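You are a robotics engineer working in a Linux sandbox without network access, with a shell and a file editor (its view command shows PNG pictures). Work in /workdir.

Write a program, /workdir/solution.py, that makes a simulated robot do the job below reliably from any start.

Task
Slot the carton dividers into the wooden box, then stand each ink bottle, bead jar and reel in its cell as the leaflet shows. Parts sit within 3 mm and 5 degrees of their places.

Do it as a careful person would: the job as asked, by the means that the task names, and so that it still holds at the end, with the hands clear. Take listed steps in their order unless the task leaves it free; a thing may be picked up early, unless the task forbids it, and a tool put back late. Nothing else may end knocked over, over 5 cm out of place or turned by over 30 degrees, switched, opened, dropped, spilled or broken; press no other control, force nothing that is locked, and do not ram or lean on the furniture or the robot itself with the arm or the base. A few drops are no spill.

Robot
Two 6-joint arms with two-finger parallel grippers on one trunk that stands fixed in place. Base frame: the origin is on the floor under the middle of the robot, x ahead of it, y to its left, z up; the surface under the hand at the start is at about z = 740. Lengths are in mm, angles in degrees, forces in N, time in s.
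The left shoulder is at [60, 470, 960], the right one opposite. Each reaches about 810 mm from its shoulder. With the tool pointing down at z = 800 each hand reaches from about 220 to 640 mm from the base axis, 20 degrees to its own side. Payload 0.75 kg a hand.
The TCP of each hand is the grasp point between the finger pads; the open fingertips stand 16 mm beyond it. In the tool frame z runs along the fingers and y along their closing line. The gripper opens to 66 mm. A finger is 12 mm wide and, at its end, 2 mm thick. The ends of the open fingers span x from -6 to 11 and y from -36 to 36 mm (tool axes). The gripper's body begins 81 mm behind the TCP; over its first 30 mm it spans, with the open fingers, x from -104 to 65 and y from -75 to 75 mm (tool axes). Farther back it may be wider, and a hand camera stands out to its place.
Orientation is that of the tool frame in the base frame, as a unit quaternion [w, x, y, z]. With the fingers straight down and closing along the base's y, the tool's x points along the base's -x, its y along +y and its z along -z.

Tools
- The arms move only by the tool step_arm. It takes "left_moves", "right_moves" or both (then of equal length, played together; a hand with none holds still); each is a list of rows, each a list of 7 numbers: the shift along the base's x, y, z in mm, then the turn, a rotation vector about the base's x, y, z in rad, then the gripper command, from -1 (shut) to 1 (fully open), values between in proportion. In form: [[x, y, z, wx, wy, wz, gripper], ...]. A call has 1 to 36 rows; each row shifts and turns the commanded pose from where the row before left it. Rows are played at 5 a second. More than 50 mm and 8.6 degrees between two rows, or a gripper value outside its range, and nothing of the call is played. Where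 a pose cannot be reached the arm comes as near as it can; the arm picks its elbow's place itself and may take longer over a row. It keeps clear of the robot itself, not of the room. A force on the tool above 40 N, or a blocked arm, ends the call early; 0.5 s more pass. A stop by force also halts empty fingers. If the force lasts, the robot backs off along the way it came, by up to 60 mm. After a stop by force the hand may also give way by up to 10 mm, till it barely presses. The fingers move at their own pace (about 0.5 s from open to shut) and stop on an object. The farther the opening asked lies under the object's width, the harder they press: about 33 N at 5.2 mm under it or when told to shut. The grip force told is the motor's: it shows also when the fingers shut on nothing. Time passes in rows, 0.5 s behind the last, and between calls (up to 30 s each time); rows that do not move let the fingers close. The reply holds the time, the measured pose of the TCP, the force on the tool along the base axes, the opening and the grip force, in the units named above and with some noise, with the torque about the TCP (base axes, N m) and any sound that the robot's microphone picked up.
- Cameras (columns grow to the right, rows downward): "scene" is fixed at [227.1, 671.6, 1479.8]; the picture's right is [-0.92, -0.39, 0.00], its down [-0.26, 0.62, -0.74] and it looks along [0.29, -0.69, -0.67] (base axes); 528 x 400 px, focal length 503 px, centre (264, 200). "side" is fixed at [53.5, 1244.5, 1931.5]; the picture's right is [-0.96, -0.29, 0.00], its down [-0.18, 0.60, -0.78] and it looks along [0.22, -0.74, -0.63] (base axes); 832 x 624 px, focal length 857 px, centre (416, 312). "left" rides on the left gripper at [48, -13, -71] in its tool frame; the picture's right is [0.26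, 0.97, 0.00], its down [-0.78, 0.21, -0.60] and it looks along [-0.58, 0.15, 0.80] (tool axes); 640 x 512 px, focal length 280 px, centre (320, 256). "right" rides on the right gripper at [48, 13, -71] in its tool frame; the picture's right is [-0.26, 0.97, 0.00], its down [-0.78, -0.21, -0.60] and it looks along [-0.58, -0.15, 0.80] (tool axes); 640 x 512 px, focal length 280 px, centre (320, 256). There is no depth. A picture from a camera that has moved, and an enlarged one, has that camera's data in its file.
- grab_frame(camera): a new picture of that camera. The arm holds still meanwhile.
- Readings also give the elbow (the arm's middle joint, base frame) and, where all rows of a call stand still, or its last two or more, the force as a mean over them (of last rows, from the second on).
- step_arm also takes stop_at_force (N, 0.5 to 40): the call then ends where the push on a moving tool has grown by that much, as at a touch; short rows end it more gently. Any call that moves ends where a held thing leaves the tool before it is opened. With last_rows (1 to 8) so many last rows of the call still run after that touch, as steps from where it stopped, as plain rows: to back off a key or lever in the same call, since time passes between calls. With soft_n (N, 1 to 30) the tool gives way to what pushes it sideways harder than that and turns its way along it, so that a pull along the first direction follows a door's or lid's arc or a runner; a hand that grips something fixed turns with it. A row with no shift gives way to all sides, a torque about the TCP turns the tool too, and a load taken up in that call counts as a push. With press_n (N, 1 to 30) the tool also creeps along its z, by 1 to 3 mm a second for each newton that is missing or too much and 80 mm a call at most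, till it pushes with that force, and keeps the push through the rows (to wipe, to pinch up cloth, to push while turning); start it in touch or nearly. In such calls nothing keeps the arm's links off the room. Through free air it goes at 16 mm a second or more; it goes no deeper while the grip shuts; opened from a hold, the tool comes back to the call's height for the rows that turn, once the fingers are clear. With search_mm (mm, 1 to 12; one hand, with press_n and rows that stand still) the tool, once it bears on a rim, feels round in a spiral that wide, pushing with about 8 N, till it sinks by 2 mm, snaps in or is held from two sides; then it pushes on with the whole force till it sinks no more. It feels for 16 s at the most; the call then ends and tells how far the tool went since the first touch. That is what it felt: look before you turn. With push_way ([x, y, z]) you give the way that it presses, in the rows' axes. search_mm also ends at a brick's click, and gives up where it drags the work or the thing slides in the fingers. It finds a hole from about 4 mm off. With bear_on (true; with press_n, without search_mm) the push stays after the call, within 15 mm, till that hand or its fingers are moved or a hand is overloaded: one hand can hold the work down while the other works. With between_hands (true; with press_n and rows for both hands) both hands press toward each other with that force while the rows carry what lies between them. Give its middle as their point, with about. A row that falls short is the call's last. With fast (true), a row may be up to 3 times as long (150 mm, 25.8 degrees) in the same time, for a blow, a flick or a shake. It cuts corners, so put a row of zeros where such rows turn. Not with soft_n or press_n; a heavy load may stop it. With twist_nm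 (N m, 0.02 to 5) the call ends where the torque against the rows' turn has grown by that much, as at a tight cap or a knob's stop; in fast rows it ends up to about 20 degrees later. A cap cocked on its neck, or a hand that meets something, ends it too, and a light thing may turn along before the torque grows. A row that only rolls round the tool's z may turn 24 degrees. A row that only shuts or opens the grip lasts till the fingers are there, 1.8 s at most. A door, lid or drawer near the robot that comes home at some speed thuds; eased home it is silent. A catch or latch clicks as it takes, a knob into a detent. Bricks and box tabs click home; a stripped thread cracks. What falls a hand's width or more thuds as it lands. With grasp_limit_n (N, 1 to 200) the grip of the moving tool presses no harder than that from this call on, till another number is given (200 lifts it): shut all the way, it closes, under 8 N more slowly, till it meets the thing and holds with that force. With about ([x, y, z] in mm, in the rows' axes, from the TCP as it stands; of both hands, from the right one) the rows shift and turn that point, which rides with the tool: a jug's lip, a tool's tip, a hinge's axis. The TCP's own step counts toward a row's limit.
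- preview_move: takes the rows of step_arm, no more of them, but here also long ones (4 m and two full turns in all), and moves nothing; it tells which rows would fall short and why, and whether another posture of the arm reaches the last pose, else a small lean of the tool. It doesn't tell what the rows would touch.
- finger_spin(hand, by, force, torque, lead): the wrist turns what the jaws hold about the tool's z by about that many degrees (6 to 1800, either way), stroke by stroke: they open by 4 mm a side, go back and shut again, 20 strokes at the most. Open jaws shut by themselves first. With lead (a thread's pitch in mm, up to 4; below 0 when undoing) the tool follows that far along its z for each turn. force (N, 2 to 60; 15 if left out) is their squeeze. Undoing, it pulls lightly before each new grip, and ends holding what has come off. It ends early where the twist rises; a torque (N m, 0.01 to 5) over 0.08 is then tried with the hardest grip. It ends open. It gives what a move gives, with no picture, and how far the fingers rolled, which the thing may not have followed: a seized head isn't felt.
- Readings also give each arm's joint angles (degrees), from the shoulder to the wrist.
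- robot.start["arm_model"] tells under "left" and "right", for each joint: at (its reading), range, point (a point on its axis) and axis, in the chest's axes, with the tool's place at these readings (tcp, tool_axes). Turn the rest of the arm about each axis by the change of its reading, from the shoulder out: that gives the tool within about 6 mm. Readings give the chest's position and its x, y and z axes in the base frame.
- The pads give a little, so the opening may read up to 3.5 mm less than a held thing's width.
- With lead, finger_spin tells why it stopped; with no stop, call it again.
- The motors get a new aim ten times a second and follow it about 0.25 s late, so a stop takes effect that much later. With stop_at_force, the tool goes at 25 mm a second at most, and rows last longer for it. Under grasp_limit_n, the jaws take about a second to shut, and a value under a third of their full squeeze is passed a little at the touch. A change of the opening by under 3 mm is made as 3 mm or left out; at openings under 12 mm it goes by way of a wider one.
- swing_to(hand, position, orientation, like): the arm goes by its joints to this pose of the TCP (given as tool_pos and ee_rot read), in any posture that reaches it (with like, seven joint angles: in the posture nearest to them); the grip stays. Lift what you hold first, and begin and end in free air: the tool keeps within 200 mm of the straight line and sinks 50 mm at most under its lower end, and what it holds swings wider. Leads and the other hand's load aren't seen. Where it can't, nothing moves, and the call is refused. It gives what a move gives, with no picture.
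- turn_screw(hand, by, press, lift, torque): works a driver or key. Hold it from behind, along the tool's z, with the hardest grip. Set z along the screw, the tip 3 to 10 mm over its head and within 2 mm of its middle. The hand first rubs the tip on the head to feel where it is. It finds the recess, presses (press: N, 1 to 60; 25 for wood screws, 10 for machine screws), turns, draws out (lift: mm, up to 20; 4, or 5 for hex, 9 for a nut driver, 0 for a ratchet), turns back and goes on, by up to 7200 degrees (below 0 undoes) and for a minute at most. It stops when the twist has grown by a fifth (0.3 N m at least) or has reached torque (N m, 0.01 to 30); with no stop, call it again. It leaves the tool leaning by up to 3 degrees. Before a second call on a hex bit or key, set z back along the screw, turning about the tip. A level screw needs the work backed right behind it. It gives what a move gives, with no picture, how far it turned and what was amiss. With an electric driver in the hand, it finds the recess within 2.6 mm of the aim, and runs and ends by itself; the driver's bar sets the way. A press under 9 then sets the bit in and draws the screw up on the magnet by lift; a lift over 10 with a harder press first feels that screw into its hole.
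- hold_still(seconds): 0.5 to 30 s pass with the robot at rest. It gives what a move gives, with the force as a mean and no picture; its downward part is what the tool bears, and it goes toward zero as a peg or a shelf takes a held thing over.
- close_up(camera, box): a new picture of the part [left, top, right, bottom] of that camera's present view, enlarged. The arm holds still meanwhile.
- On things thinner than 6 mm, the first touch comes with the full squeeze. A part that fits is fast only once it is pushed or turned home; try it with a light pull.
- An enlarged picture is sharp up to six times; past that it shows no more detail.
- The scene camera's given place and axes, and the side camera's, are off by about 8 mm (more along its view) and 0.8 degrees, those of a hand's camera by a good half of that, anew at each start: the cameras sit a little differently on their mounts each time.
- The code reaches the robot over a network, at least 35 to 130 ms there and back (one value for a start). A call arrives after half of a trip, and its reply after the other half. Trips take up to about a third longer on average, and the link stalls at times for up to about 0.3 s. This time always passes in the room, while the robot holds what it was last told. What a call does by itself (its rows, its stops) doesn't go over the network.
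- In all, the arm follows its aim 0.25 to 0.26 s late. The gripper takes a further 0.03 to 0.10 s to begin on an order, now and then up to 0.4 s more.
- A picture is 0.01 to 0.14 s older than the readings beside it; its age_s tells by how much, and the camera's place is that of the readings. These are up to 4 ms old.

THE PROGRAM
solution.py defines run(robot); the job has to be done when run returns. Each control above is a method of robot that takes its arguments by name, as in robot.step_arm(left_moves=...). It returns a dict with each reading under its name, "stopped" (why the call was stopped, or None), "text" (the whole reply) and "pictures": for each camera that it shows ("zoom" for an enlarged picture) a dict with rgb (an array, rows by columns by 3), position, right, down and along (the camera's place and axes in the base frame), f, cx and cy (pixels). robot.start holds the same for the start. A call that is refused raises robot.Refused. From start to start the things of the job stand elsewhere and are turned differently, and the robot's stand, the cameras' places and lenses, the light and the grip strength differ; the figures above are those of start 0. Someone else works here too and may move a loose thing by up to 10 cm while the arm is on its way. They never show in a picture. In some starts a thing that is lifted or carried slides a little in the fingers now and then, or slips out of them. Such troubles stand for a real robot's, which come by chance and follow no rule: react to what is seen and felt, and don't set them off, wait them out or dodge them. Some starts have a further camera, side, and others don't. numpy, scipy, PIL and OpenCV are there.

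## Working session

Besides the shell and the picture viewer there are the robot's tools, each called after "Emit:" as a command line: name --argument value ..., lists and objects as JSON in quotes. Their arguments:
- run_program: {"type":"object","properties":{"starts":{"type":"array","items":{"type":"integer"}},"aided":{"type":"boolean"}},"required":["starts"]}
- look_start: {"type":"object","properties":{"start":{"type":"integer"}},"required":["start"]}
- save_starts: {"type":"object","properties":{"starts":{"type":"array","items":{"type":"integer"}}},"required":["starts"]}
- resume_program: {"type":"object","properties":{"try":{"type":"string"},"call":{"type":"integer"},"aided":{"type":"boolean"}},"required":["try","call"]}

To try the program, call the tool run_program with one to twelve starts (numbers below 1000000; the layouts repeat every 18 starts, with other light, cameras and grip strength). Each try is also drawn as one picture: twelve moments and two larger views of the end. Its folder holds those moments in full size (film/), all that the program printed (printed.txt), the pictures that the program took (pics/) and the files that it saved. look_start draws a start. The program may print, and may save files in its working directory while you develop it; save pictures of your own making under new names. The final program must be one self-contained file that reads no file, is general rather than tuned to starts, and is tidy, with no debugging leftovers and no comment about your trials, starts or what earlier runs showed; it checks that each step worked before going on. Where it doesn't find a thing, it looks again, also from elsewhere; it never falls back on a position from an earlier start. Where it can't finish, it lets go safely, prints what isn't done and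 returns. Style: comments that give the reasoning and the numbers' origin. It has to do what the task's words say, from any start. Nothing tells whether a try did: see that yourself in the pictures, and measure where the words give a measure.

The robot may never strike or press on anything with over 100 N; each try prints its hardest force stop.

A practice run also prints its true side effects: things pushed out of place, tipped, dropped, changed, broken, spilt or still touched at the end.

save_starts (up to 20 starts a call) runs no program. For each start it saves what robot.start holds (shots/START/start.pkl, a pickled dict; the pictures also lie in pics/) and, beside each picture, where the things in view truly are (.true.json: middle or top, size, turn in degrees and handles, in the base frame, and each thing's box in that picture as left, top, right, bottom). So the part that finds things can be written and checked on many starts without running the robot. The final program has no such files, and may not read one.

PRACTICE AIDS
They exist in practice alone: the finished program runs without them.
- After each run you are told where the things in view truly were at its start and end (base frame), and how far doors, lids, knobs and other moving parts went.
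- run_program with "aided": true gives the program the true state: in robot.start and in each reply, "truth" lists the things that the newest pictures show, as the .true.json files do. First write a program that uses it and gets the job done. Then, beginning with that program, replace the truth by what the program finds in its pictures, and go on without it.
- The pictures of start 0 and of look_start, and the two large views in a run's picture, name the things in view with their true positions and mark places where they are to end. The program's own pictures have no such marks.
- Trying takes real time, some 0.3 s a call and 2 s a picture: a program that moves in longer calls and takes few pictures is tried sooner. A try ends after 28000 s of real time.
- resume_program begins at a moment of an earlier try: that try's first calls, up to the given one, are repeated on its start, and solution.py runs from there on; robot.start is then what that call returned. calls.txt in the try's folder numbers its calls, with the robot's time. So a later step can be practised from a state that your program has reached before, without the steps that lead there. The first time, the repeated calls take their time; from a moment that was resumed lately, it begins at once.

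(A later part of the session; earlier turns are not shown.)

```bash
cd /workdir; sed -n 268,310p src/03_arm.py; cat src/05_find.py
```

```text
            self.read(reply)
            self.partner.read(reply)
            note("play", self, reply=reply, rows=len(rows))  #DEV
            if reply["stopped"] or "out of reach" in reply["text"]:     # either way, the robot has changed its aim
                self.aim_known = False
                self.renew_aim()
                return str(reply["stopped"] or "out of reach")
        return None

    def follow(self, path, moving=True, opening=None, touching=False):
        """Go through these joint readings, with each aim ahead by as much as the joint sticks."""
        if not self.aim_known:
            self.renew_aim()
        begin, last, way, aims = self.q, self.q, np.zeros(6), []
        for q in path:
            way = np.where(np.abs(q - last) > 1e-5, np.sign(q - last), way) * moving
            aims += self.between(aims[-1] if aims else self.aim_q, q - self.hang(q) + way * STICKS, 48, 8.3 * DEG)
            last = q
        long_way = norm(self.chain.forward(last).p - self.chain.forward(begin).p) > 25
        rest = 2 if opening not in (None, self.grip) else int(long_way)
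        stopped = self.play(aims + aims[-1:] * rest, [self.grip] * len(aims) + [opening or self.grip] * rest)
        if not stopped and not touching:
            # A joint that has slid shows where the middle of its play lies; one that stuck shows a limit.
            miss, slid = self.q - last, way * (self.q - begin) > 0.06 * DEG
            note("miss", self, miss=miss)  #DEV
            share = np.where(slid, 0.5, np.where(way != 0, 0.8, 0.3))
            self.trim = np.clip(self.trim + share * np.clip(miss, -DEG, DEG), -1.8 * DEG, 1.8 * DEG)
            if np.abs(miss).max() > 5 * DEG:        # twice what friction and lag explain
                self.aim_known = False
                return "it did not arrive"
        return stopped

    def between(self, a, b, mm, rad):
        """Even steps in the joints from a to b, none longer for the tool than given."""
        n = int(np.abs(b - a).max() / (12 * DEG)) + 1
        while True:
            path = [a + (b - a) * t for t in np.linspace(0, 1, n + 1)]
            poses = [self.chain.forward(q) for q in path]
            steps = np.array([p.minus(o) for o, p in zip(poses, poses[1:])])
            worst = max(norm(steps[:, :3]).max() / mm, norm(steps[:, 3:]).max() / rad)
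            if worst <= 1:
                return path[1:]
            n = max(n + 1, int(np.ceil(n * worst)))
# ---------------------------------------------------------------- finding the things

# Median colours under the light of MAT_COLOUR.
COLOURS = {"red": (130, 32, 23), "yellow": (214, 157, 43), "green": (46, 85, 42), "blue": (43, 56, 108),
           "pink": (212, 145, 164), "teal": (58, 106, 96), "purple": (110, 70, 116), "orange": (175, 92, 37),
           "white": (190, 169, 151), "brown": (95, 57, 38), "grey": (115, 105, 99), "black": (57, 50, 48),
           "long divider": (42, 62, 55), "short divider": (120, 87, 33), "wood": (225, 180, 125), "wall": (160, 58, 48)}
TOP_LEVELS = {"white": 5.52, "grey": 5.08, "black": 4.22}
SHADES = np.array([[1, 0, 1 / 3], [-1, 1, 1 / 3], [0, -1, 1 / 3]], np.float32)     # to two tints and a level


def colour_match(log, colour, light):
    """From 0 to 1. Shade changes the level much, sheen the saturation, but neither changes the hue."""
    plain = np.log(np.array(COLOURS[colour]) + 8)
    burnt = np.minimum(plain + 0.3, np.log(255 + 8) - light)        # its lit side in an overexposed picture
    seen, gap = (log - np.float32(light)) @ SHADES, np.inf
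    for own in np.float32([plain, burnt] if (burnt < plain + 0.25).any() else [plain]) @ SHADES:
        d, strength = seen - own, norm(own[:2])
        hue = unit(own[:2] + 1e-6)
        gap = np.minimum(gap, ((d[..., 0] * hue[0] + d[..., 1] * hue[1]) / (0.04 + 0.27 * strength)) ** 2
                         + ((d[..., 0] * hue[1] - d[..., 1] * hue[0]) / (0.04 + 0.07 * strength)) ** 2
                         + (d[..., 2] / 0.36) ** 2)
    return np.clip(1.4 - gap / 8, 0, 1)


def lying(heading):
    """Axes of an item on its side, with its top toward the heading."""
    return rot_z(heading) @ rot_y(np.pi / 2)


def end_for_end(item):
    return item.pose @ Pose(Z * item.height, rot_x(np.pi))


def lid_is_at_foot(scene, jar, view):
    """Beads show in a jar up to its plain lid. Tells whether a near picture has them at the supposed top."""
    toward = unit(jar.pose.local(view.pose.p) * [1, 1, 0]) * jar.radius
    band = np.array([rot_z(a * DEG) @ toward + Z * z for a in range(-50, 51, 4) for z in np.arange(3.5, 10, 0.8)])
    speckle, amounts = norm(view.smooth - blur(view.smooth, 3)), []
    for pose in (jar.pose, end_for_end(jar) @ Pose(R=rot_z(-2 * np.arctan2(toward[1], toward[0])))):
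        uv = view.px(pose(band))
        use = view.shows(uv) & scene.in_sight(jar)(view, pose(band))
        amounts.append(np.median(sample(speckle, uv[use])) if use.sum() > 40 else np.nan)
    say("  speckle", np.array(amounts) * 10)  #DEV
    return amounts[1] > 1.5 * amounts[0]


def fit_on_ground(scene, thing, pose, views, mm, reaches, rise=1e-3):
    """Refine the pose of a thing that rests on something level. Gives the pose and the fit."""
    centre = Pose(pose(thing.middle), pose.R)

    def placed(x):
        return centre.nudged(np.r_[x[:3], 0, 0, x[3]]) @ Pose(-thing.middle)
    fit = fit_edges(lambda x, view: outline_at(thing, placed(x), view), [mm, mm, rise, mm / thing.size],
                    views, reaches, scene.in_sight(thing))
    return placed(fit.x), fit


def shade_fits(scene, item, pose, views):
    """White, grey and black differ by level alone. That is told best where the item is lit as the mat is."""
    if item.colour not in TOP_LEVELS:
        return True
    if pose.R[2, 2] > 0.5:
        points = pose(ring(12) * 8 + Z * item.height)
    else:
        points = pose(np.outer(np.linspace(6, item.height - 6, 12), Z)) + Z * (item.radius - 1)
    gaps = np.zeros(len(TOP_LEVELS))
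    for view in views:
        uv = view.px(points)
        use = view.shows(uv) & scene.in_sight(item)(view, points)
        if use.sum() > 5:
            expected = np.minimum(np.array(list(TOP_LEVELS.values())) + view.light.mean(), np.log(255))
            gaps += (expected - np.median(sample(view.log, uv[use]).mean(1))) ** 2 * max(unit(view.pose.p - points[0])[2] - 0.2, 0)
    return gaps[list(TOP_LEVELS).index(item.colour)] <= gaps.min()


def rim_score(item, pose, views, mm, shifts=np.zeros((1, 3))):
    """For the pose under each shift: the share of its outline with its colour inside and another outside."""
    total, shown, centre = np.zeros(len(shifts)), 5.0, pose(item.middle)
    for view in views:
        weight = np.clip(2 - norm(centre - view.pose.p) / 320, 0, 1)
        if weight > 0 and view.inside(view.px(centre), -60):
            points, ways, facing = outline_at(item, pose, view, False)
            points, out = points[facing], unit(np.cross(ways, view.pose.p - points))[facing]
            out *= mm * np.sign(dot(points - centre, out))[:, None]
            within, outside = view.px(np.stack([points - out, points + out])[:, None] + shifts[:, None])
            use, colour = view.shows(within) * view.shows(outside) * weight, sample(view.smooth, within)
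            step = np.clip((norm(colour - sample(view.smooth, outside)) - 0.05) / 0.25, 0, 1)
            total, shown = total + dot(use * step, colour_match(colour, item.colour, view.light)), shown + use.sum(1)
    return total / shown


class Finder:
    """Searches located pictures. Colours, laid on a chart of the table, tell where; outlines decide."""

    CELL = 2.5

    def __init__(self, scene, views):
        self.scene, self.views, self.layers = scene, views, {}
        x, y = np.meshgrid(np.arange(-330, 270, self.CELL), np.arange(-540, 540, self.CELL), indexing="ij")
        self.places = scene.mat(np.stack([x, y, 0 * x], -1))
        self.places[..., 2] = scene.ground(self.places)

    def layer(self, height):
        """For each picture: where the chart's places at that height are in it, and how much it counts there."""
        if height not in self.layers:
            points = self.places + Z * height
            self.layers[height] = [(uv, view.shows(uv) * np.clip(2 - norm(points - view.pose.p) / 320, 0, 1))
                                   for view in self.views for uv in [view.px(points).astype(np.float32)]]
        return self.layers[height]

    def chart(self, height, judge):
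        total, weights = np.zeros(self.places.shape[:2], np.float32), 0.1
        for (uv, weight), view in zip(self.layer(height), self.views):
            total[weight > 0] += judge(view, uv[weight > 0]) * weight[weight > 0]
            weights = weights + weight
        return np.float32(total / weights)

    def colour_chart(self, colour, height):
        return self.chart(height, lambda view, uv: colour_match(sample(view.smooth, uv), colour, view.light))

    def best_match(self, patterns, yaws):
        """Lay patterns (chart, points, weight) on their charts: the best score and yaw at each place."""
        best, best_yaw, half = np.full(self.places.shape[:2], -9.0), np.zeros(self.places.shape[:2]), 56
        for yaw in yaws:
            score = 0
            for chart, points, weight in patterns:
                kernel = np.zeros((2 * half + 1, 2 * half + 1), np.float32)
                np.add.at(kernel, tuple(np.round(points @ rot_z(yaw).T / self.CELL + half).astype(int).T[:2]), weight / len(points))
                score = score + cv2.filter2D(chart, -1, kernel, borderType=cv2.BORDER_CONSTANT)
            best_yaw[score > best] = yaw
            best = np.maximum(best, score)
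        return best, best_yaw

    def peaks(self, score, yaw, count, least):
        for _ in range(count):
            at = np.unravel_index(score.argmax(), score.shape)
            if score[at] > least:
                yield Pose(self.places[at], self.scene.mat.R @ rot_z(yaw[at]))
            score = np.where(norm(self.places - self.places[at]) < 20, -9, score)

    def box(self):
        box, (x, y) = self.scene.box, (BOX_OUTER + BOX_INNER) / 2
        front = along_lines([((-x, -y, 0), (-x, y, 0))], 4)[0]
        others = along_lines([((x, -y, 0), (x, y, 0)), ((-x, y, 0), (x, y, 0)), ((-x, -y, 0), (x, -y, 0))], 4)[0]
        paler = self.chart(RIM, lambda view, uv: (sample(view.smooth, uv) - view.light - MAT_COLOUR)[:, 0] > 0.2)
        wood = self.colour_chart("wood", RIM) * paler
        patterns = [(self.colour_chart("wall", RIM), front, 1.0),
                    (wood, np.r_[others, others * 1.1], np.repeat([2.0, -2.0], len(others)))]
        for pose in self.peaks(*self.best_match(patterns, np.arange(-180, 180, 3) * DEG), 3, 0.5):
            pose, fit = fit_on_ground(self.scene, box, pose, self.views, 3, (4, 3, 2))
            if fit.share > 0.6 and fit.hits > 150:
                self.scene.move_box(pose)
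                box.home = box.home if box.home and norm(box.home.p - pose.p) < 10 else pose
                return

    def dividers(self, wanted):
        for name in {d.name for d in wanted}:
            left = [d for d in wanted if d.name == name]
            half = left[0].half
            line = np.outer(np.arange(-half - 14, half + 15, 2), X)
            chart = (self.colour_chart(name, 10) + self.colour_chart(name, 19)) * (self.scene.off_mat(self.places) < 0)
            weight = np.r_[np.where(np.abs(line[:, 0]) < half, 1.5, -1.5), np.full(2 * len(line), -0.4)]
            match = self.best_match([(chart, np.r_[line, line + 9 * Y, line - 9 * Y], weight)], np.arange(-180, 0, 2) * DEG)
            for pose in self.peaks(*match, 20, 0.2):
                if left and self.scene.distance(pose([left[0].middle]))[0] > 3:
                    # The two edges of its top are easily mistaken for each other, hence several starts.
                    pose = fit_on_ground(self.scene, left[0], pose, self.views, 3, (6, 3))[0]
                    pose, fit = max((fit_on_ground(self.scene, left[0], pose @ Pose(y * Y), self.views, 2, (2, 2))
                                     for y in (-CARD, 0, CARD)), key=lambda found: found[1].hits)
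                    if fit.share > 0.6 and fit.hits > 40 and fit.spread[:2].max() < 1:
                        left.pop().pose = pose

    def guesses(self, item, likely, attitudes):
        """The best few poses on the likely cells of the chart, which are taken tile by tile."""
        cells, found = np.argwhere(likely), []
        tiles = cells[:, 0] // 16 * 1000 + cells[:, 1] // 16
        for tile in np.unique(tiles):
            places = self.places[tuple(cells[tiles == tile].T)]
            for R in attitudes:
                rise = item.height / 2 if R[2, 2] > 0.5 else item.radius
                pose = Pose(places.mean(0) + Z * rise - R @ item.middle, R)
                score = rim_score(item, pose, self.views, 2.5, places - places.mean(0))
                found.append((score.max(), pose.shifted(places[score.argmax()] - places.mean(0))))
        return [pose for score, pose in sorted(found, key=lambda f: -f[0])[:4] if score > 0.3]

    def judged(self, item, pose):
        pose, fit = fit_on_ground(self.scene, item, pose, self.views, 3, (6, 3, 2))
        if self.scene.distance(pose([item.middle]), item)[0] < 12 or not shade_fits(self.scene, item, pose, self.views):
            return 0, pose
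        return (fit.hits / (fit.shown + 8) + rim_score(item, pose, self.views, 1.5)[0]) / 2, pose

    def items(self, wanted, enough=0.6):
        steps = {view: blur(norm(view.smooth - blur(view.smooth, 2.5)), 9) for view in self.views}
        near_edges = self.chart(16, lambda view, uv: sample(steps[view], uv) > 0.016)       # even surfaces give 0.01
        for item in sorted(wanted, key=lambda item: item.kind == "reel"):
            # Standing or lying, an item fills a ball 16 mm over the ground.
            chart = blur(self.colour_chart(item.colour, 16), 2.5) * (near_edges > 0.4)
            likely = chart > max(0.3, 0.6 * chart.max())
            likely[likely] = self.scene.distance(self.places[likely] + 16 * Z, item) > 10
            best = (0, None)
            turn = 360 if item.kind == "bottle" else 180
            for attitudes in ([np.eye(3)], [lying(a * DEG) for a in range(0, turn, 15)]):
                if best[0] < 0.75:
                    best = max([best] + [self.judged(item, pose) for pose in self.guesses(item, likely, attitudes)],
                               key=lambda found: found[0])
                likely[::2] = likely[:, ::2] = False
            item.score = best[0]  #DEV
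            if best[0] > enough:
                item.pose = best[1]
                foot, top = self.scene.off_mat(item.pose([0 * Z, item.height * Z]))
                if item.kind != "bottle" and top < foot - 1:
                    item.pose = end_for_end(item)       # the ends look alike from afar; it may have toppled off the mat

    def all_lost(self):
        lost = self.scene.lost()
        if self.scene.box in lost:
            self.box()
        self.dividers([thing for thing in lost if isinstance(thing, Divider)])
        self.items([thing for thing in lost if isinstance(thing, Item)])
```

```bash
cd /workdir; cat src/06_plan.py
```

```text
# ---------------------------------------------------------------- planning

CRUISE = MAT_Z + FLOOR + 58 + 20    # nothing travels lower than 20 mm over a bottle in the box
GAPE = 7.0                          # room between each finger and the thing it is about to take
LET_GO = 3.5                        # and the thing that it has let go
PLATE = np.array([180.0, 833.0])    # x of the front and z of the top of the plate that the arms stand on
REGRASP, HAND_OVER = 6.0, 3.0       # what one more pick and place, or a change of hands, weighs against a poor posture

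# Points all over the gripper's body and over one finger.
BODY_POINTS = np.concatenate([list(itertools.product(*[np.linspace(a, b, int((b - a) / 22) + 2) for a, b in block.T]))
                              for block in BODY])
_back = np.array([0, 3, 6, 10, 14, 19, 25, 32, 40, 50, 62.0])      # from the fingertip
FINGER_POINTS = np.concatenate([
    np.c_[np.maximum(-2.04 - 0.364 * _back, -24) * (1 - t) + (7.74 + 0.197 * _back) * t, y, 15.4 - _back]
    for t in (0, 0.33, 0.67, 1) for y in (0.102 * _back, 2.04 + 0.446 * _back)])


def finger_points(opening):
    return np.concatenate([on_finger(FINGER_POINTS, side, opening) for side in (-1, 1)])


def beyond(value, easy, limit):
    """A cost that is 0 up to the easy value, 4 at the limit, and infinite past it."""
    t = np.clip((value - easy) / (limit - easy), 0, None)
    return np.where(t > 1, np.inf, 4 * t * t)


def posture_cost(arm, tool):
    """Keeps off the joints' ends, and off a stretched arm and a straight wrist, where the arm is erratic."""
    q, actual = (np.moveaxis(joints(tool), -1, 0) / DEG for joints in (arm.rough_joints, arm.actual_joints))
    shoulder = np.maximum(q[1], actual[1])      # it can be sent to 70 degrees and sags on; its end stop is at 72
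    return (np.maximum(beyond(q[2] - STRAIGHT / DEG, 42, 16), 1.1 * beyond(shoulder, 55, 70.8)) + beyond(q[2], 140, 165)
            + beyond(np.abs(q[3]), 80, 150) + 1.5 * beyond(q[4], 35, 8) + beyond(q[4], 105, 123)
            + beyond(np.abs(q[5]), 160, 172))


def plate_cost(arm, q):
    """Reckoned by the readings, which put the gripper's body up to 25 mm from where it is."""
    return beyond(norm((arm.chain.forward(q)(BODY_POINTS)[:, ::2] - PLATE).clip(0)).min(), 55, 28)


def room_cost(scene, arm, tool, opening, *but):
    """How tight it is around the hand."""
    fingers, body = tool(finger_points(opening)), tool(BODY_POINTS)
    x, y, z = scene.mat.local(body).T
    easel = np.maximum(MAT_HALF[0] + 20 + 0.4 * z - x, np.abs(y) - 200)     # the leaflet leans behind the mat
    rags = np.maximum(MAT_HALF[1] + 15 - np.abs(y), z - 55)                 # and rags lie off its ends
    return (beyond(scene.distance(fingers, *but).min(), 7, 1.5) + beyond(scene.over_ground(fingers).min(), 5, 1.5)
            + beyond(np.min([scene.distance(body, *but), scene.over_ground(body), easel, rags]), 22, 3)
            + plate_cost(arm, arm.rough_joints(tool)))


def arm_balls(arm, q):
    """Middles and radii of balls that cover the forearm, the hand and what it holds."""
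    joints, tool = arm.chain.frames(q + arm.errors[:6])[0] + arm.errors[12:], arm.true_pose(q)
    hand = np.r_[BODY_POINTS, finger_points(arm.opening)[::5]]
    if arm.held:
        hand = np.r_[hand, arm.hold(arm.held.skin)]
    return np.r_[np.linspace(joints[2], joints[3], 8), tool(hand)], np.r_[np.full(8, 45), np.full(len(hand), 3)]


def gap_between(balls, others):
    return (cdist(balls[0], others[0]) - balls[1][:, None] - others[1]).min()


class Grasp:
    """The tool's pose in a thing's frame, the thing's width there, and a cost for its drawbacks."""

    def __init__(self, tool, width, cost=0.0):
        self.tool, self.width, self.cost = tool, width, cost


def grasps_of(thing):
    def grasp(point, lean, flipped, width, cost):
        # The camera looks 37 degrees ahead of the fingers, so a flipped, leaning hand sees from above.
        R = tool_axes(0, lean * DEG, flipped)
        poor_view = ((min(lean, 50) - 10) / 40) ** 2 if flipped else (min(lean, 50) / 45) ** 2
        return Grasp(Pose(point - R @ PAD, R), width, cost + poor_view)
    if isinstance(thing, Divider):
        # Between the slots, and 5 mm under the top edge, so that the tips stay over the rack's blocks.
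        # The very end, from the side, is the last resort for taking it over.
        return ([grasp([x, 0, CARD_HEIGHT - 5], lean, flipped, CARD, (x / 50) ** 2)
                 for x in np.r_[thing.slots[0] - 19, thing.slots[:-1] + PITCH / 2, thing.slots[-1] + 19]
                 for lean in range(0, 46, 5) for flipped in (False, True)]
                + [grasp([8 - thing.half, 0, CARD_HEIGHT / 2], lean, False, CARD, 2 * REGRASP) for lean in (45, 55, 65)])
    top, body = 2 * thing.drums[-1][0], 2 * thing.radius
    return ([grasp(Z * (thing.height - (7.5 if thing.kind == "bottle" else 11)), lean, flipped, top, 0)
             for lean in range(0, 61, 4) for flipped in (False, True)]
            + [grasp(Z * (thing.height - 4), lean, False, top, 1) for lean in range(40, 65, 3)]
            + [grasp(Z * 26, lean, flipped, body, 1.5) for lean in [*range(36, 60, 4), *range(60, 141, 10)] for flipped in (False, True)])


class Place:
    """A pose for a thing, with the cost of each arm, spin of the thing and grasp for holding it there."""

    def __init__(self, pose, cost=0.0, gape=GAPE, other_hand=None):
        self.pose, self.cost, self.gape, self.other_hand = pose, cost, gape, other_hand

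    def tabulate(self, scene, arms, thing, grasps):
        self.scene, self.arms, self.thing, self.grasps = scene, arms, thing, grasps
        upright = self.pose.R[2, 2] > 0.5
        spins = [0, 180] if isinstance(thing, Divider) else range(0, 360, 6) if upright else [0, -10, 10, -20, 20]
        self.axes = np.array([self.pose.R @ rot_z(spin * DEG) for spin in spins])
        self.tools = Pose(self.pose.p + np.einsum("sij,gj->sgi", self.axes, [g.tool.p for g in grasps]),
                          self.axes[:, None] @ np.array([g.tool.R for g in grasps]))
        self.table = np.array([np.maximum(*[posture_cost(arm, self.tools.shifted(Z * z)) for z in (0, 60)]) for arm in arms])
        self.table[:, self.tools.R[..., 2, 2] > -0.4] = np.inf
        if not upright:
            # Held far from its middle, a lying item would swivel in the fingers.
            self.table += (np.array(spins)[:, None] / 12) ** 2 + [9 * (g.tool(PAD)[2] > 32) for g in grasps]
        self.checked = ~np.isfinite(self.table)

    def tool(self, spin, grasp):
        return Pose(self.tools.p[spin, grasp], self.tools.R[spin, grasp])

    def check(self, arm, grasp):
        """Room is dear to work out, so it is only added where a plan leads. Tells whether it was all in."""
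        costs, was_in = self.table[arm, :, grasp], True
        while not self.checked[arm, costs.argmin(), grasp]:
            spin, was_in = costs.argmin(), False
            with self.scene.supposing({self.scene.gripper: self.other_hand}):
                costs[spin] += room_cost(self.scene, self.arms[arm], self.tool(spin, grasp),
                                         self.grasps[grasp].width + 2 * self.gape, self.thing)
            self.checked[arm, spin, grasp] = True
        return was_in

    def best(self, arm, grasp):
        return Pose(self.pose.p, self.axes[self.table[arm, :, grasp].argmin()])


class Meeting(Place):
    """In the air between the shoulders. The hand that brings a divider there should keep to its own side."""

    def __init__(self, scene, arm, cost=0.0):
        super().__init__(Pose([scene.mat.p[0] - 100, arm.errors[13], CRUISE + 45], rot_z(np.pi / 2)), cost)
        self.across = arm.sign * Y

    def tabulate(self, scene, arms, thing, grasps):
        super().tabulate(scene, arms, thing, grasps)
        over = (self.tools.p - self.pose.p) @ self.across + (self.across @ self.tools.R @ BODY_POINTS.T).max(-1)
        self.table += np.clip(over + 30, 0, None) / 12


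class Hop:
    """One pick and place: the thing's pose at both ends, spun as the grasp needs it, and the whole plan's cost."""

    def __init__(self, arm, grasp, gape, start, end, last, cost):
        self.arm, self.grasp, self.gape = arm, grasp, gape
        self.start, self.end, self.last, self.cost = start, end, last, cost


def cost_of(hop):
    return hop.cost if hop else np.inf


def resting_places(scene, item):
    """Free spots to put an item down between two grasps: on the mat, or on the bare table in front of it."""
    spots = scene.mat(list(itertools.product(range(-230, 71, 10), range(-320, 321, 10), [0])))
    spots[:, 2] = scene.ground(spots)
    room = scene.distance(spots + 4 * Z, item, most=70.0)
    room = np.minimum(room, np.minimum(np.abs(scene.off_mat(spots)) * 1.5, 70))
    cost = beyond(room, 65, 32) / 2 + 0.7 * (scene.off_mat(spots) > 0) + np.abs(spots[:, 1]) / 1000
    places, beds = [], 0
    while np.isfinite(cost.min()) and len(places) < 16 + 12 * beds:
        best = cost.argmin()
        places.append(Place(Pose(spots[best]), cost[best]))
        if not item.stands and room[best] > 50 and beds < 4:
            beds += 1
            places += [Place(Pose(spots[best] + Z * item.radius - R @ item.middle, R), cost[best] + 1)
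                       for R in map(lying, np.arange(12) * 30 * DEG)]
        cost[norm(spots - spots[best]) < 65] = np.inf
    return places


def cheapest_hop(scene, arms, thing, places, direct=True):
    """The first hop on the cheapest way from the first place to the last, or None."""
    holder = next((arm for arm in arms if arm.held is thing), None)
    grasps = grasps_of(thing) + ([Grasp(holder.hold.inv(), holder.width)] if holder else [])
    for place in places:
        place.tabulate(scene, arms, thing, grasps)
    if holder:
        places[0].table[:], places[0].checked[:] = np.inf, True
        places[0].table[arms.index(holder), 0, -1] = 0
    own, stay = np.tile([g.cost for g in grasps], len(arms)), np.array([p.cost + REGRASP for p in places])
    costs = np.array([p.table.min(1).ravel() for p in places])
    hops = (costs[:, None] + costs + own).min(2)
    while True:
        hops[0, -1] = hops[0, -1] if direct else np.inf
        to_go = np.r_[np.full(len(places) - 1, np.inf), 0]
        for _ in range(4):
            to_go[:-1] = (hops + stay + to_go)[:-1, 1:].min(1)
        if not np.isfinite(to_go[0]):
            return None
        way, here, changed = [], 0, set()
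        while here < len(places) - 1:
            there = 1 + (hops[here] + stay + to_go)[1:].argmin()
            arm, grasp = divmod((costs[here] + costs[there] + own).argmin(), len(grasps))
            changed |= {i for i in (here, there) if not places[i].check(arm, grasp)}
            way.append((arm, grasp, there))
            here = there
        if not changed:
            arm, grasp, there = way[0]
            return Hop(arms[arm], grasps[grasp], places[0].gape, places[0].best(arm, grasp),
                       places[there].best(arm, grasp), len(way) == 1, to_go[0] - REGRASP)
        for i in changed:
            costs[i] = places[i].table.min(1).ravel()
            hops[i] = hops[:, i] = (costs[i] + costs + own).min(1)


def here_and_home(scene, part):
    return (Place(part.pose, gape=LET_GO if scene.in_box(part.centre) else GAPE),
            Place(scene.box.pose @ part.home, gape=LET_GO))


def plan_item(scene, arms, item, direct=True):
    """The next hop toward the item's cell: straight there if that is easy, else by way of resting places."""
    here, home = here_and_home(scene, item)
    hop = cheapest_hop(scene, arms, item, [here, home]) if direct else None
    if cost_of(hop) > REGRASP:
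        hop = cheapest_hop(scene, arms, item, [here, *resting_places(scene, item), home], direct)
    return hop


def plan_taking_over(scene, taker, divider, pose, other_hand):
    """To slot it in or, if this arm can't, to hand it back for a better grip."""
    here, home = Place(pose, other_hand=other_hand), here_and_home(scene, divider)[1]
    return (cheapest_hop(scene, [taker], divider, [here, home])
            or cheapest_hop(scene, [taker], divider, [here, Meeting(scene, taker, 4 * REGRASP)]))


def plan_divider(scene, arms, divider):
    """Straight to its grooves or, where one arm can't well reach both them and the divider, to the other hand."""
    here, home = here_and_home(scene, divider)
    best = cheapest_hop(scene, arms, divider, [here, home])
    for giver in arms:
        if cost_of(best) > HAND_OVER and giver.partner.held is not divider:
            hop = cheapest_hop(scene, [giver], divider, [here, Meeting(scene, giver)])
            if hop:
                # Only slotting it in needs a good posture: the way to the meeting counts for little.
                onward = plan_taking_over(scene, giver.partner, divider, hop.end, hop.end @ hop.grasp.tool)
                hop.last, hop.cost = False, HAND_OVER + hop.cost / 4 + cost_of(onward)
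                best = hop if hop.cost < cost_of(best) else best
    return best


def viewpoints(scene, arm, target, distance, tilt=20, turn=0):
    """Tool poses that show the target in the free upper part of the picture, and the grid too; best first."""
    found, toward = [], target - arm.chain.shoulder
    for swing, lean in itertools.product(range(-90, 91, 15), range(-20, 45, 8)):
        R = tool_axes(np.arctan2(toward[1], toward[0]) + (turn + swing) * DEG * arm.sign, lean * DEG)
        sight = R @ arm.mount.R @ unit(np.array([0, -0.45, 1]))
        tool = Pose(target - sight * distance - R @ arm.mount.p, R)
        grid = (tool @ arm.mount).local(scene.mat(GRID_AT[::5]))
        x, y = (grid[:, :2] / grid[:, 2:].clip(1)).T
        seen = (grid[:, 2] < 450) & (np.abs(y) < 0.9) & (np.abs(x) < np.where(y < -0.3, 1.1, 0.35))
        cost = (posture_cost(arm, tool) + ((np.arccos(-sight[2]) / DEG - tilt) / 20) ** 2 + (swing / 40) ** 2
                + beyond(seen.sum(), 35, 4) + beyond(tool(BODY_POINTS)[:, 2].min(), CRUISE + 20, CRUISE))
        if np.isfinite(cost) and tool.p[2] > CRUISE + 16 and plate_cost(arm, arm.rough_joints(tool)) < 1:
            found.append((cost, tool))
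    return [tool for _, tool in sorted(found, key=lambda f: f[0])]
```

```bash
cd /workdir; cat src/07_hands.py
```

```text
# ---------------------------------------------------------------- looking, moving, taking and letting go

ALONG_PADS = np.array([1, 0, 1, 0, 1, 0])       # the shifts and the turn by which a held thing can slide


class Hands:
    """Both arms in the scene."""

    def __init__(self, robot, scene):
        self.robot, self.scene = robot, scene
        self.arms = left, right = [Arm(robot, "left"), Arm(robot, "right")]
        left.partner, right.partner = right, left

    def nearest(self, point):
        return sorted(self.arms, key=lambda arm: norm(point - arm.errors[12:] - arm.chain.shoulder))

    # -- looking

    def look(self, arm):
        """A picture from the hand, located by the mat's grid or, failing that, by the box."""
        view, practice = arm.picture(), len(arm.samples)
        expected = view.pose  #DEV
        self.carry_along()
        # How far the arm's model may be off shrinks as it learns from more postures.
        mm, rad = (16, 0.05) if practice == 0 else (5, 0.02) if practice < 4 else (3, 0.01)
        info = locate_view(view, self.scene.mat, self.cover(view), mm, rad)
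        if info is not None:
            arm.light = view.light
        elif practice >= 4 and self.scene.box.pose:
            info = self.locate_by_box(view)
        if info is not None:
            view.pose = arm.learn(view.pose, info)
        by = "-" if info is None else "grid" if view.light is arm.light else "box"  #DEV
        view.light, view.located = arm.light, info is not None
        arm.view = view
        self.hide_other_hand(arm, view)
        self.carry_along()
        noteview(self, arm, view, by=by, moved=view.pose.minus(expected))  #DEV
        return view

    def zoom(self, arm, thing):
        """An enlarged picture. The arm creeps a little as it stands, so the grid is used again where it shows."""
        view = arm.close_up(thing.pose(thing.hull))
        self.hide_other_hand(arm, view)
        expected, info = view.pose, GridFit(view, self.scene.mat, self.cover(view)).refine()
        view.pose = expected if info is None else arm.blend(expected, view.pose, info)
        noteview(self, arm, view, zoom=True)  #DEV
        return view

    def cover(self, view):
        mask = view.hidden.copy()
        for thing in self.scene.things():
            view.paint(mask, thing.pose(thing.hull))
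        return mask

    def hide_other_hand(self, arm, view):
        other = arm.partner
        for points in [corners(*block) for block in BODY] + [on_finger(FINGER_HULL, s, other.opening) for s in (-1, 1)]:
            view.paint(view.hidden, other.pose(points))

    def carry_along(self):
        for arm in self.arms:
            if arm.held:
                arm.held.pose = arm.pose @ arm.hold

    def locate_by_box(self, view):
        box = self.scene.box
        fit = fit_edges(lambda x, v: outline_at(box, v.pose @ v.pose.nudged(x).inv() @ box.pose, v),
                        [1.0] * 3 + [0.004] * 3, [view], (4, 2, 2), self.scene.in_sight(box))
        if fit.hits < 30 or fit.share < 0.6:
            return None
        view.pose = view.pose.nudged(fit.x)
        return fit.info

    def look_at(self, arm, target, distance, tilt=20, turn=0, beside=False):
        """Go where the target shows well, and look. Beside the other arm, that one must stay where it is."""
        for tool in viewpoints(self.scene, arm, target, distance, tilt, turn)[:25]:
            if not beside or self.arms_gap(arm, self.route(arm, tool)) > 25:
                self.travel(arm, tool, None if arm.held else OPEN)
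                return self.look(arm)
        return None

    # -- moving

    def lowest(self, arm, pose):
        """How far down the hand reaches, with what it holds, even if that has swivelled a little."""
        points = [BODY_POINTS, finger_points(OPEN)]
        if arm.held:
            points += [arm.hold_after(arm.slid + [0, 0, 0, 0, a * DEG, 0])(arm.held.hull) for a in (-12, 12)]
        return pose(np.concatenate(points))[:, 2].min()

    def raised(self, arm, pose, height=CRUISE):
        return pose.shifted(Z * max(0, height - self.lowest(arm, pose)))

    def route(self, arm, goal):
        """Joint readings for the way straight up, across by the joints, and down to the goal or to cruise height."""
        for height in CRUISE + np.array([0, 20, 45, 80]):
            up = []
            if self.lowest(arm, arm.pose) < height - 5:
                up = arm.straight(arm.pose, arm.q, self.raised(arm, arm.pose, height), 18)
                up += up[-1:]       # the arm trails its aim by a row, and would cut the corner
            over = self.raised(arm, goal, height)
            across = arm.between(up[-1] if up else arm.q, arm.joints(over), 40, 7.5 * DEG)
            if all(self.lowest(arm, arm.true_pose(q)) > CRUISE - 6 and plate_cost(arm, q) < np.inf for q in across):
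                break
        return up + across + (arm.straight(over, across[-1], self.raised(arm, goal), 18) if height > CRUISE else [])

    def arms_gap(self, arm, path):
        others = arm_balls(arm.partner, arm.partner.q)
        return min(gap_between(arm_balls(arm, q), others) for q in path)

    def travel(self, arm, goal, opening=None):
        """To the goal, or to cruise height over it. The fingers go to the opening once they are clear."""
        path = self.route(arm, goal)
        if self.arms_gap(arm, path + [arm.joints(goal)]) < 25:
            self.park(arm.partner)
        self.check(arm, arm.follow(path, opening=opening))

    def park(self, arm):
        """Draw the hand back toward its own shoulder, which is always away from the other arm."""
        out = unit((arm.pose.p - arm.chain.shoulder) * [1, 1, 0])
        heading = np.clip(np.arctan2(out[1], out[0]), -20 * DEG, 20 * DEG)
        rest = Pose(arm.chain.shoulder + rot_z(heading) @ [330, 0, 20], tool_axes(heading, 0))
        self.check(arm, arm.follow(self.route(arm, rest)))

    def check(self, arm, stopped):
        self.carry_along()
        if arm.held and not self.has_it(arm):
            raise Failed(f"the {arm.held.name} slipped out of the {arm.hand} hand")
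        if stopped:
            raise Failed(f"the {arm.hand} arm was stopped: {stopped}")

    def has_it(self, arm):
        """A divider keeps the fingers 1.1 mm apart."""
        return arm.opening > arm.empty + 0.5

    def move(self, arm, goal, mm=12.0):
        self.check(arm, arm.line(goal, mm))

    def settle(self, arm, goal, within, point, tries):
        """Correct until that point of the tool is within six limits. After so many tries, a little more will do."""
        for n in range(2 * tries):
            if np.all(np.abs(arm.miss(goal, point)) < within + limits(1, 3, 1) * (n >= tries)):
                return
            self.check(arm, arm.nudge(goal, within, point))
            note("settle", arm, miss=arm.miss(goal, point), n=n, tries=tries)  #DEV
        raise Failed(f"the {arm.hand} hand does not get to its place")

    def rise(self, arm):
        """Straight up to cruise height; slowly while the fingers, or what they hold, are still among things."""
        low = arm.pose.shifted(10 * Z)
        path = arm.straight(arm.pose, arm.q, low, 3.5)
        self.check(arm, arm.follow(path + arm.straight(low, path[-1], self.raised(arm, low), 14)))

    # -- measuring

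    def refit(self, thing, views, mm=2.5):
        """Correct a resting thing's pose from near pictures. Gives None if they don't show its place."""
        scale = max(view.f / norm(thing.centre - view.pose.p) for view in views)
        pose, fit = fit_on_ground(self.scene, thing, thing.pose, views, mm, (max(3, 1.5 * mm * scale), 4, 2, 2),
                                  0.02 if thing is self.scene.box else 0.3 if views[0].located else 1.0)
        say("  refit", thing.name, views[0].located, pose(thing.middle) - thing.centre, fit.share, fit.shown)  #DEV
        if fit.share < 0.45 or fit.hits < 10:
            return None if fit.shown < 20 else False
        if thing is self.scene.box:
            self.scene.move_box(pose)
        thing.pose = pose
        return True

    def confirm(self, thing, views, mm=2.5):
        if self.refit(thing, views, mm) is False and not self.refit(thing, views, 2.5 * mm):
            thing.lose()
            raise Failed(f"the {thing.name} is not where it was")

    def confirm_neighbours(self, thing, view):
        """One of them that has been moved might now stand where the hand is about to go."""
        for item in self.scene.items:
            if item is not thing and item.pose and norm(item.centre - thing.centre) < 170 and view.located:
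                fit = fit_on_ground(self.scene, item, item.pose, [view], 2.5, (6, 3, 2))[1]
                if fit.shown > 30 and fit.share < 0.3:
                    item.lose()
                    raise Failed(f"the {item.name} is not where it was")

    def measure_hold(self, arm, views):
        """Correct the held thing's pose in the tool. It may have slid along the pads or swivelled between them."""
        thing, tool = arm.held, arm.pose

        def fitted(start, spread):
            fit = fit_edges(lambda x, view: outline_at(thing, tool @ arm.hold_after(start + x), view), spread, views,
                            (8, 4, 2, 2), self.scene.in_sight(thing))
            colour = rim_score(thing, tool @ arm.hold_after(start + fit.x), views, 1.5)[0]
            return fit.hits / (fit.shown + 4) + colour / 4, start + fit.x
        best = fitted(arm.slid * ALONG_PADS, thing.PLAY)
        first = best[0]  #DEV
        if best[0] < 0.8:
            slides = np.array(list(itertools.product(np.arange(-12, 13, 1.5), [0], np.arange(-9, 16, 1.5))))
            guesses = []
            for swivel in np.arange(-60 * DEG, 60 * DEG, 2 / thing.size):
                score = rim_score(thing, tool @ arm.hold_after(np.r_[0, 0, 0, Y * swivel]), views, 2.5, slides @ tool.R.T)
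                guesses.append((score.max(), np.r_[slides[score.argmax()], Y * swivel]))
            others = [fitted(guess, 2 * thing.PLAY) for _, guess in sorted(guesses, key=lambda g: -g[0])[:4]]
            # Seen edge on, many poses look alike: the farther one is from the last, the better it has to fit.
            stayed = arm.hold_after(best[1])(thing.hull)
            best = max([best] + others, key=lambda found: found[0] - np.interp(
                norm(arm.hold_after(found[1])(thing.hull) - stayed).max(), [0, 1, 14], [0, 0.06, 0.25]))
        say("  hold", thing.name, first, best[0], best[1][:3], best[1][3:] / DEG, "opening", arm.opening)  #DEV
        if best[0] > 0.55:
            arm.slid = best[1]
            self.carry_along()
        return best[0] > 0.55

    def watch(self, arm, target, normal=None):
        """Bring the other hand where it sees from the side what this one holds, if need be along a normal."""
        watcher, points = arm.partner, arm.held.pose(arm.held.skin)
        points, toward, turn = np.r_[points, points + target - arm.held.centre], target - watcher.chain.shoulder, 0
        if normal is not None:
            normal = normal * np.sign(normal @ toward)
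            turn = 0.8 * wrap(np.arctan2(normal[1], normal[0]) - np.arctan2(toward[1], toward[0])) / DEG * watcher.sign

        def serves(view):
            sight = (target - view.pose.p) * [1, 1, 0]
            return (view.located and 130 < norm(sight) < 330 and view.shows(view.px(points)).mean() > 0.7
                    and (normal is None or unit(sight) @ normal > 0.85))
        for distance, tilt in ((270, 52), (320, 52), (250, 42), (380, 45)):
            if watcher.view and serves(watcher.view):
                return
            self.look_at(watcher, (target + arm.held.centre) / 2, distance, tilt, turn, beside=True)
        if not watcher.view:
            raise Failed(f"there is no room to watch the {arm.held.name}")

    def inspect(self, arm):
        """Measure the box and the held thing from both hands at one moment."""
        views = [self.zoom(arm.partner, arm.held), self.look(arm)]
        self.confirm(self.scene.box, views, 1.2)
        return self.measure_hold(arm, views)

    # -- taking and letting go

    def grip(self, arm, thing, grasp):
        """Centre the open fingers on the thing and shut them."""
        self.settle(arm, thing.pose @ grasp.tool, limits(0.8, 1.8, 1.2), PAD, 5)
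        say("  at grasp", arm.miss(thing.pose @ grasp.tool, PAD) * [1, 1, 1, 57.3, 57.3, 57.3])  #DEV
        hold, opening = arm.pose.inv() @ thing.pose, arm.grip
        arm.set_grip(grasp.width + 4, grasp.width + 1, 0)
        say("  shut", grasp.width, arm.opening, arm.squeeze)  #DEV
        # The pads give, so the opening reads up to 3.5 mm under a thing's width.
        if not (self.has_it(arm) and grasp.width - 5 < arm.opening < grasp.width + 2.5):
            arm.set_grip(opening)
            thing.lose()
            raise Failed(f"the {arm.hand} hand missed the {thing.name}")
        pinched = hold(hold.local(PAD) * ([1, 0, 1] if isinstance(thing, Divider) else Z))
        arm.held, arm.width = thing, grasp.width
        arm.gripped, arm.slid = hold.shifted(-Y * pinched[1]), np.zeros(6)      # the fingers push it to their middle

    def take(self, thing, hop):
        arm, grasp = hop.arm, hop.grasp
        thing.pose, mm = hop.start, 0.7 if isinstance(thing, Divider) else 2.5
        self.travel(arm, thing.pose @ grasp.tool, OPEN)
        view = self.look(arm)
        self.confirm(thing, [view], mm)
        self.confirm_neighbours(thing, view)
        if thing.name.endswith("jar") and not thing.stands and lid_is_at_foot(self.scene, thing, view):
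            thing.pose = end_for_end(thing)
            raise Failed(f"the {thing.name} lies the other way round")
        over = self.raised(arm, thing.pose @ grasp.tool, CRUISE - 12)
        self.check(arm, arm.line(over, opening=grasp.width + 2 * hop.gape))
        self.settle(arm, over, limits(hop.gape / 4, 4, 1.5), PAD, 4)
        self.move(arm, (thing.pose @ grasp.tool).shifted(2 * Z), 9)
        self.confirm(thing, [self.look(arm)], mm)
        self.grip(arm, thing, grasp)
        self.rise(arm)

    def let_go(self, arm):
        self.carry_along()
        arm.held = None
        arm.set_grip(arm.opening, arm.opening + 3, arm.width + 2 * LET_GO)
```

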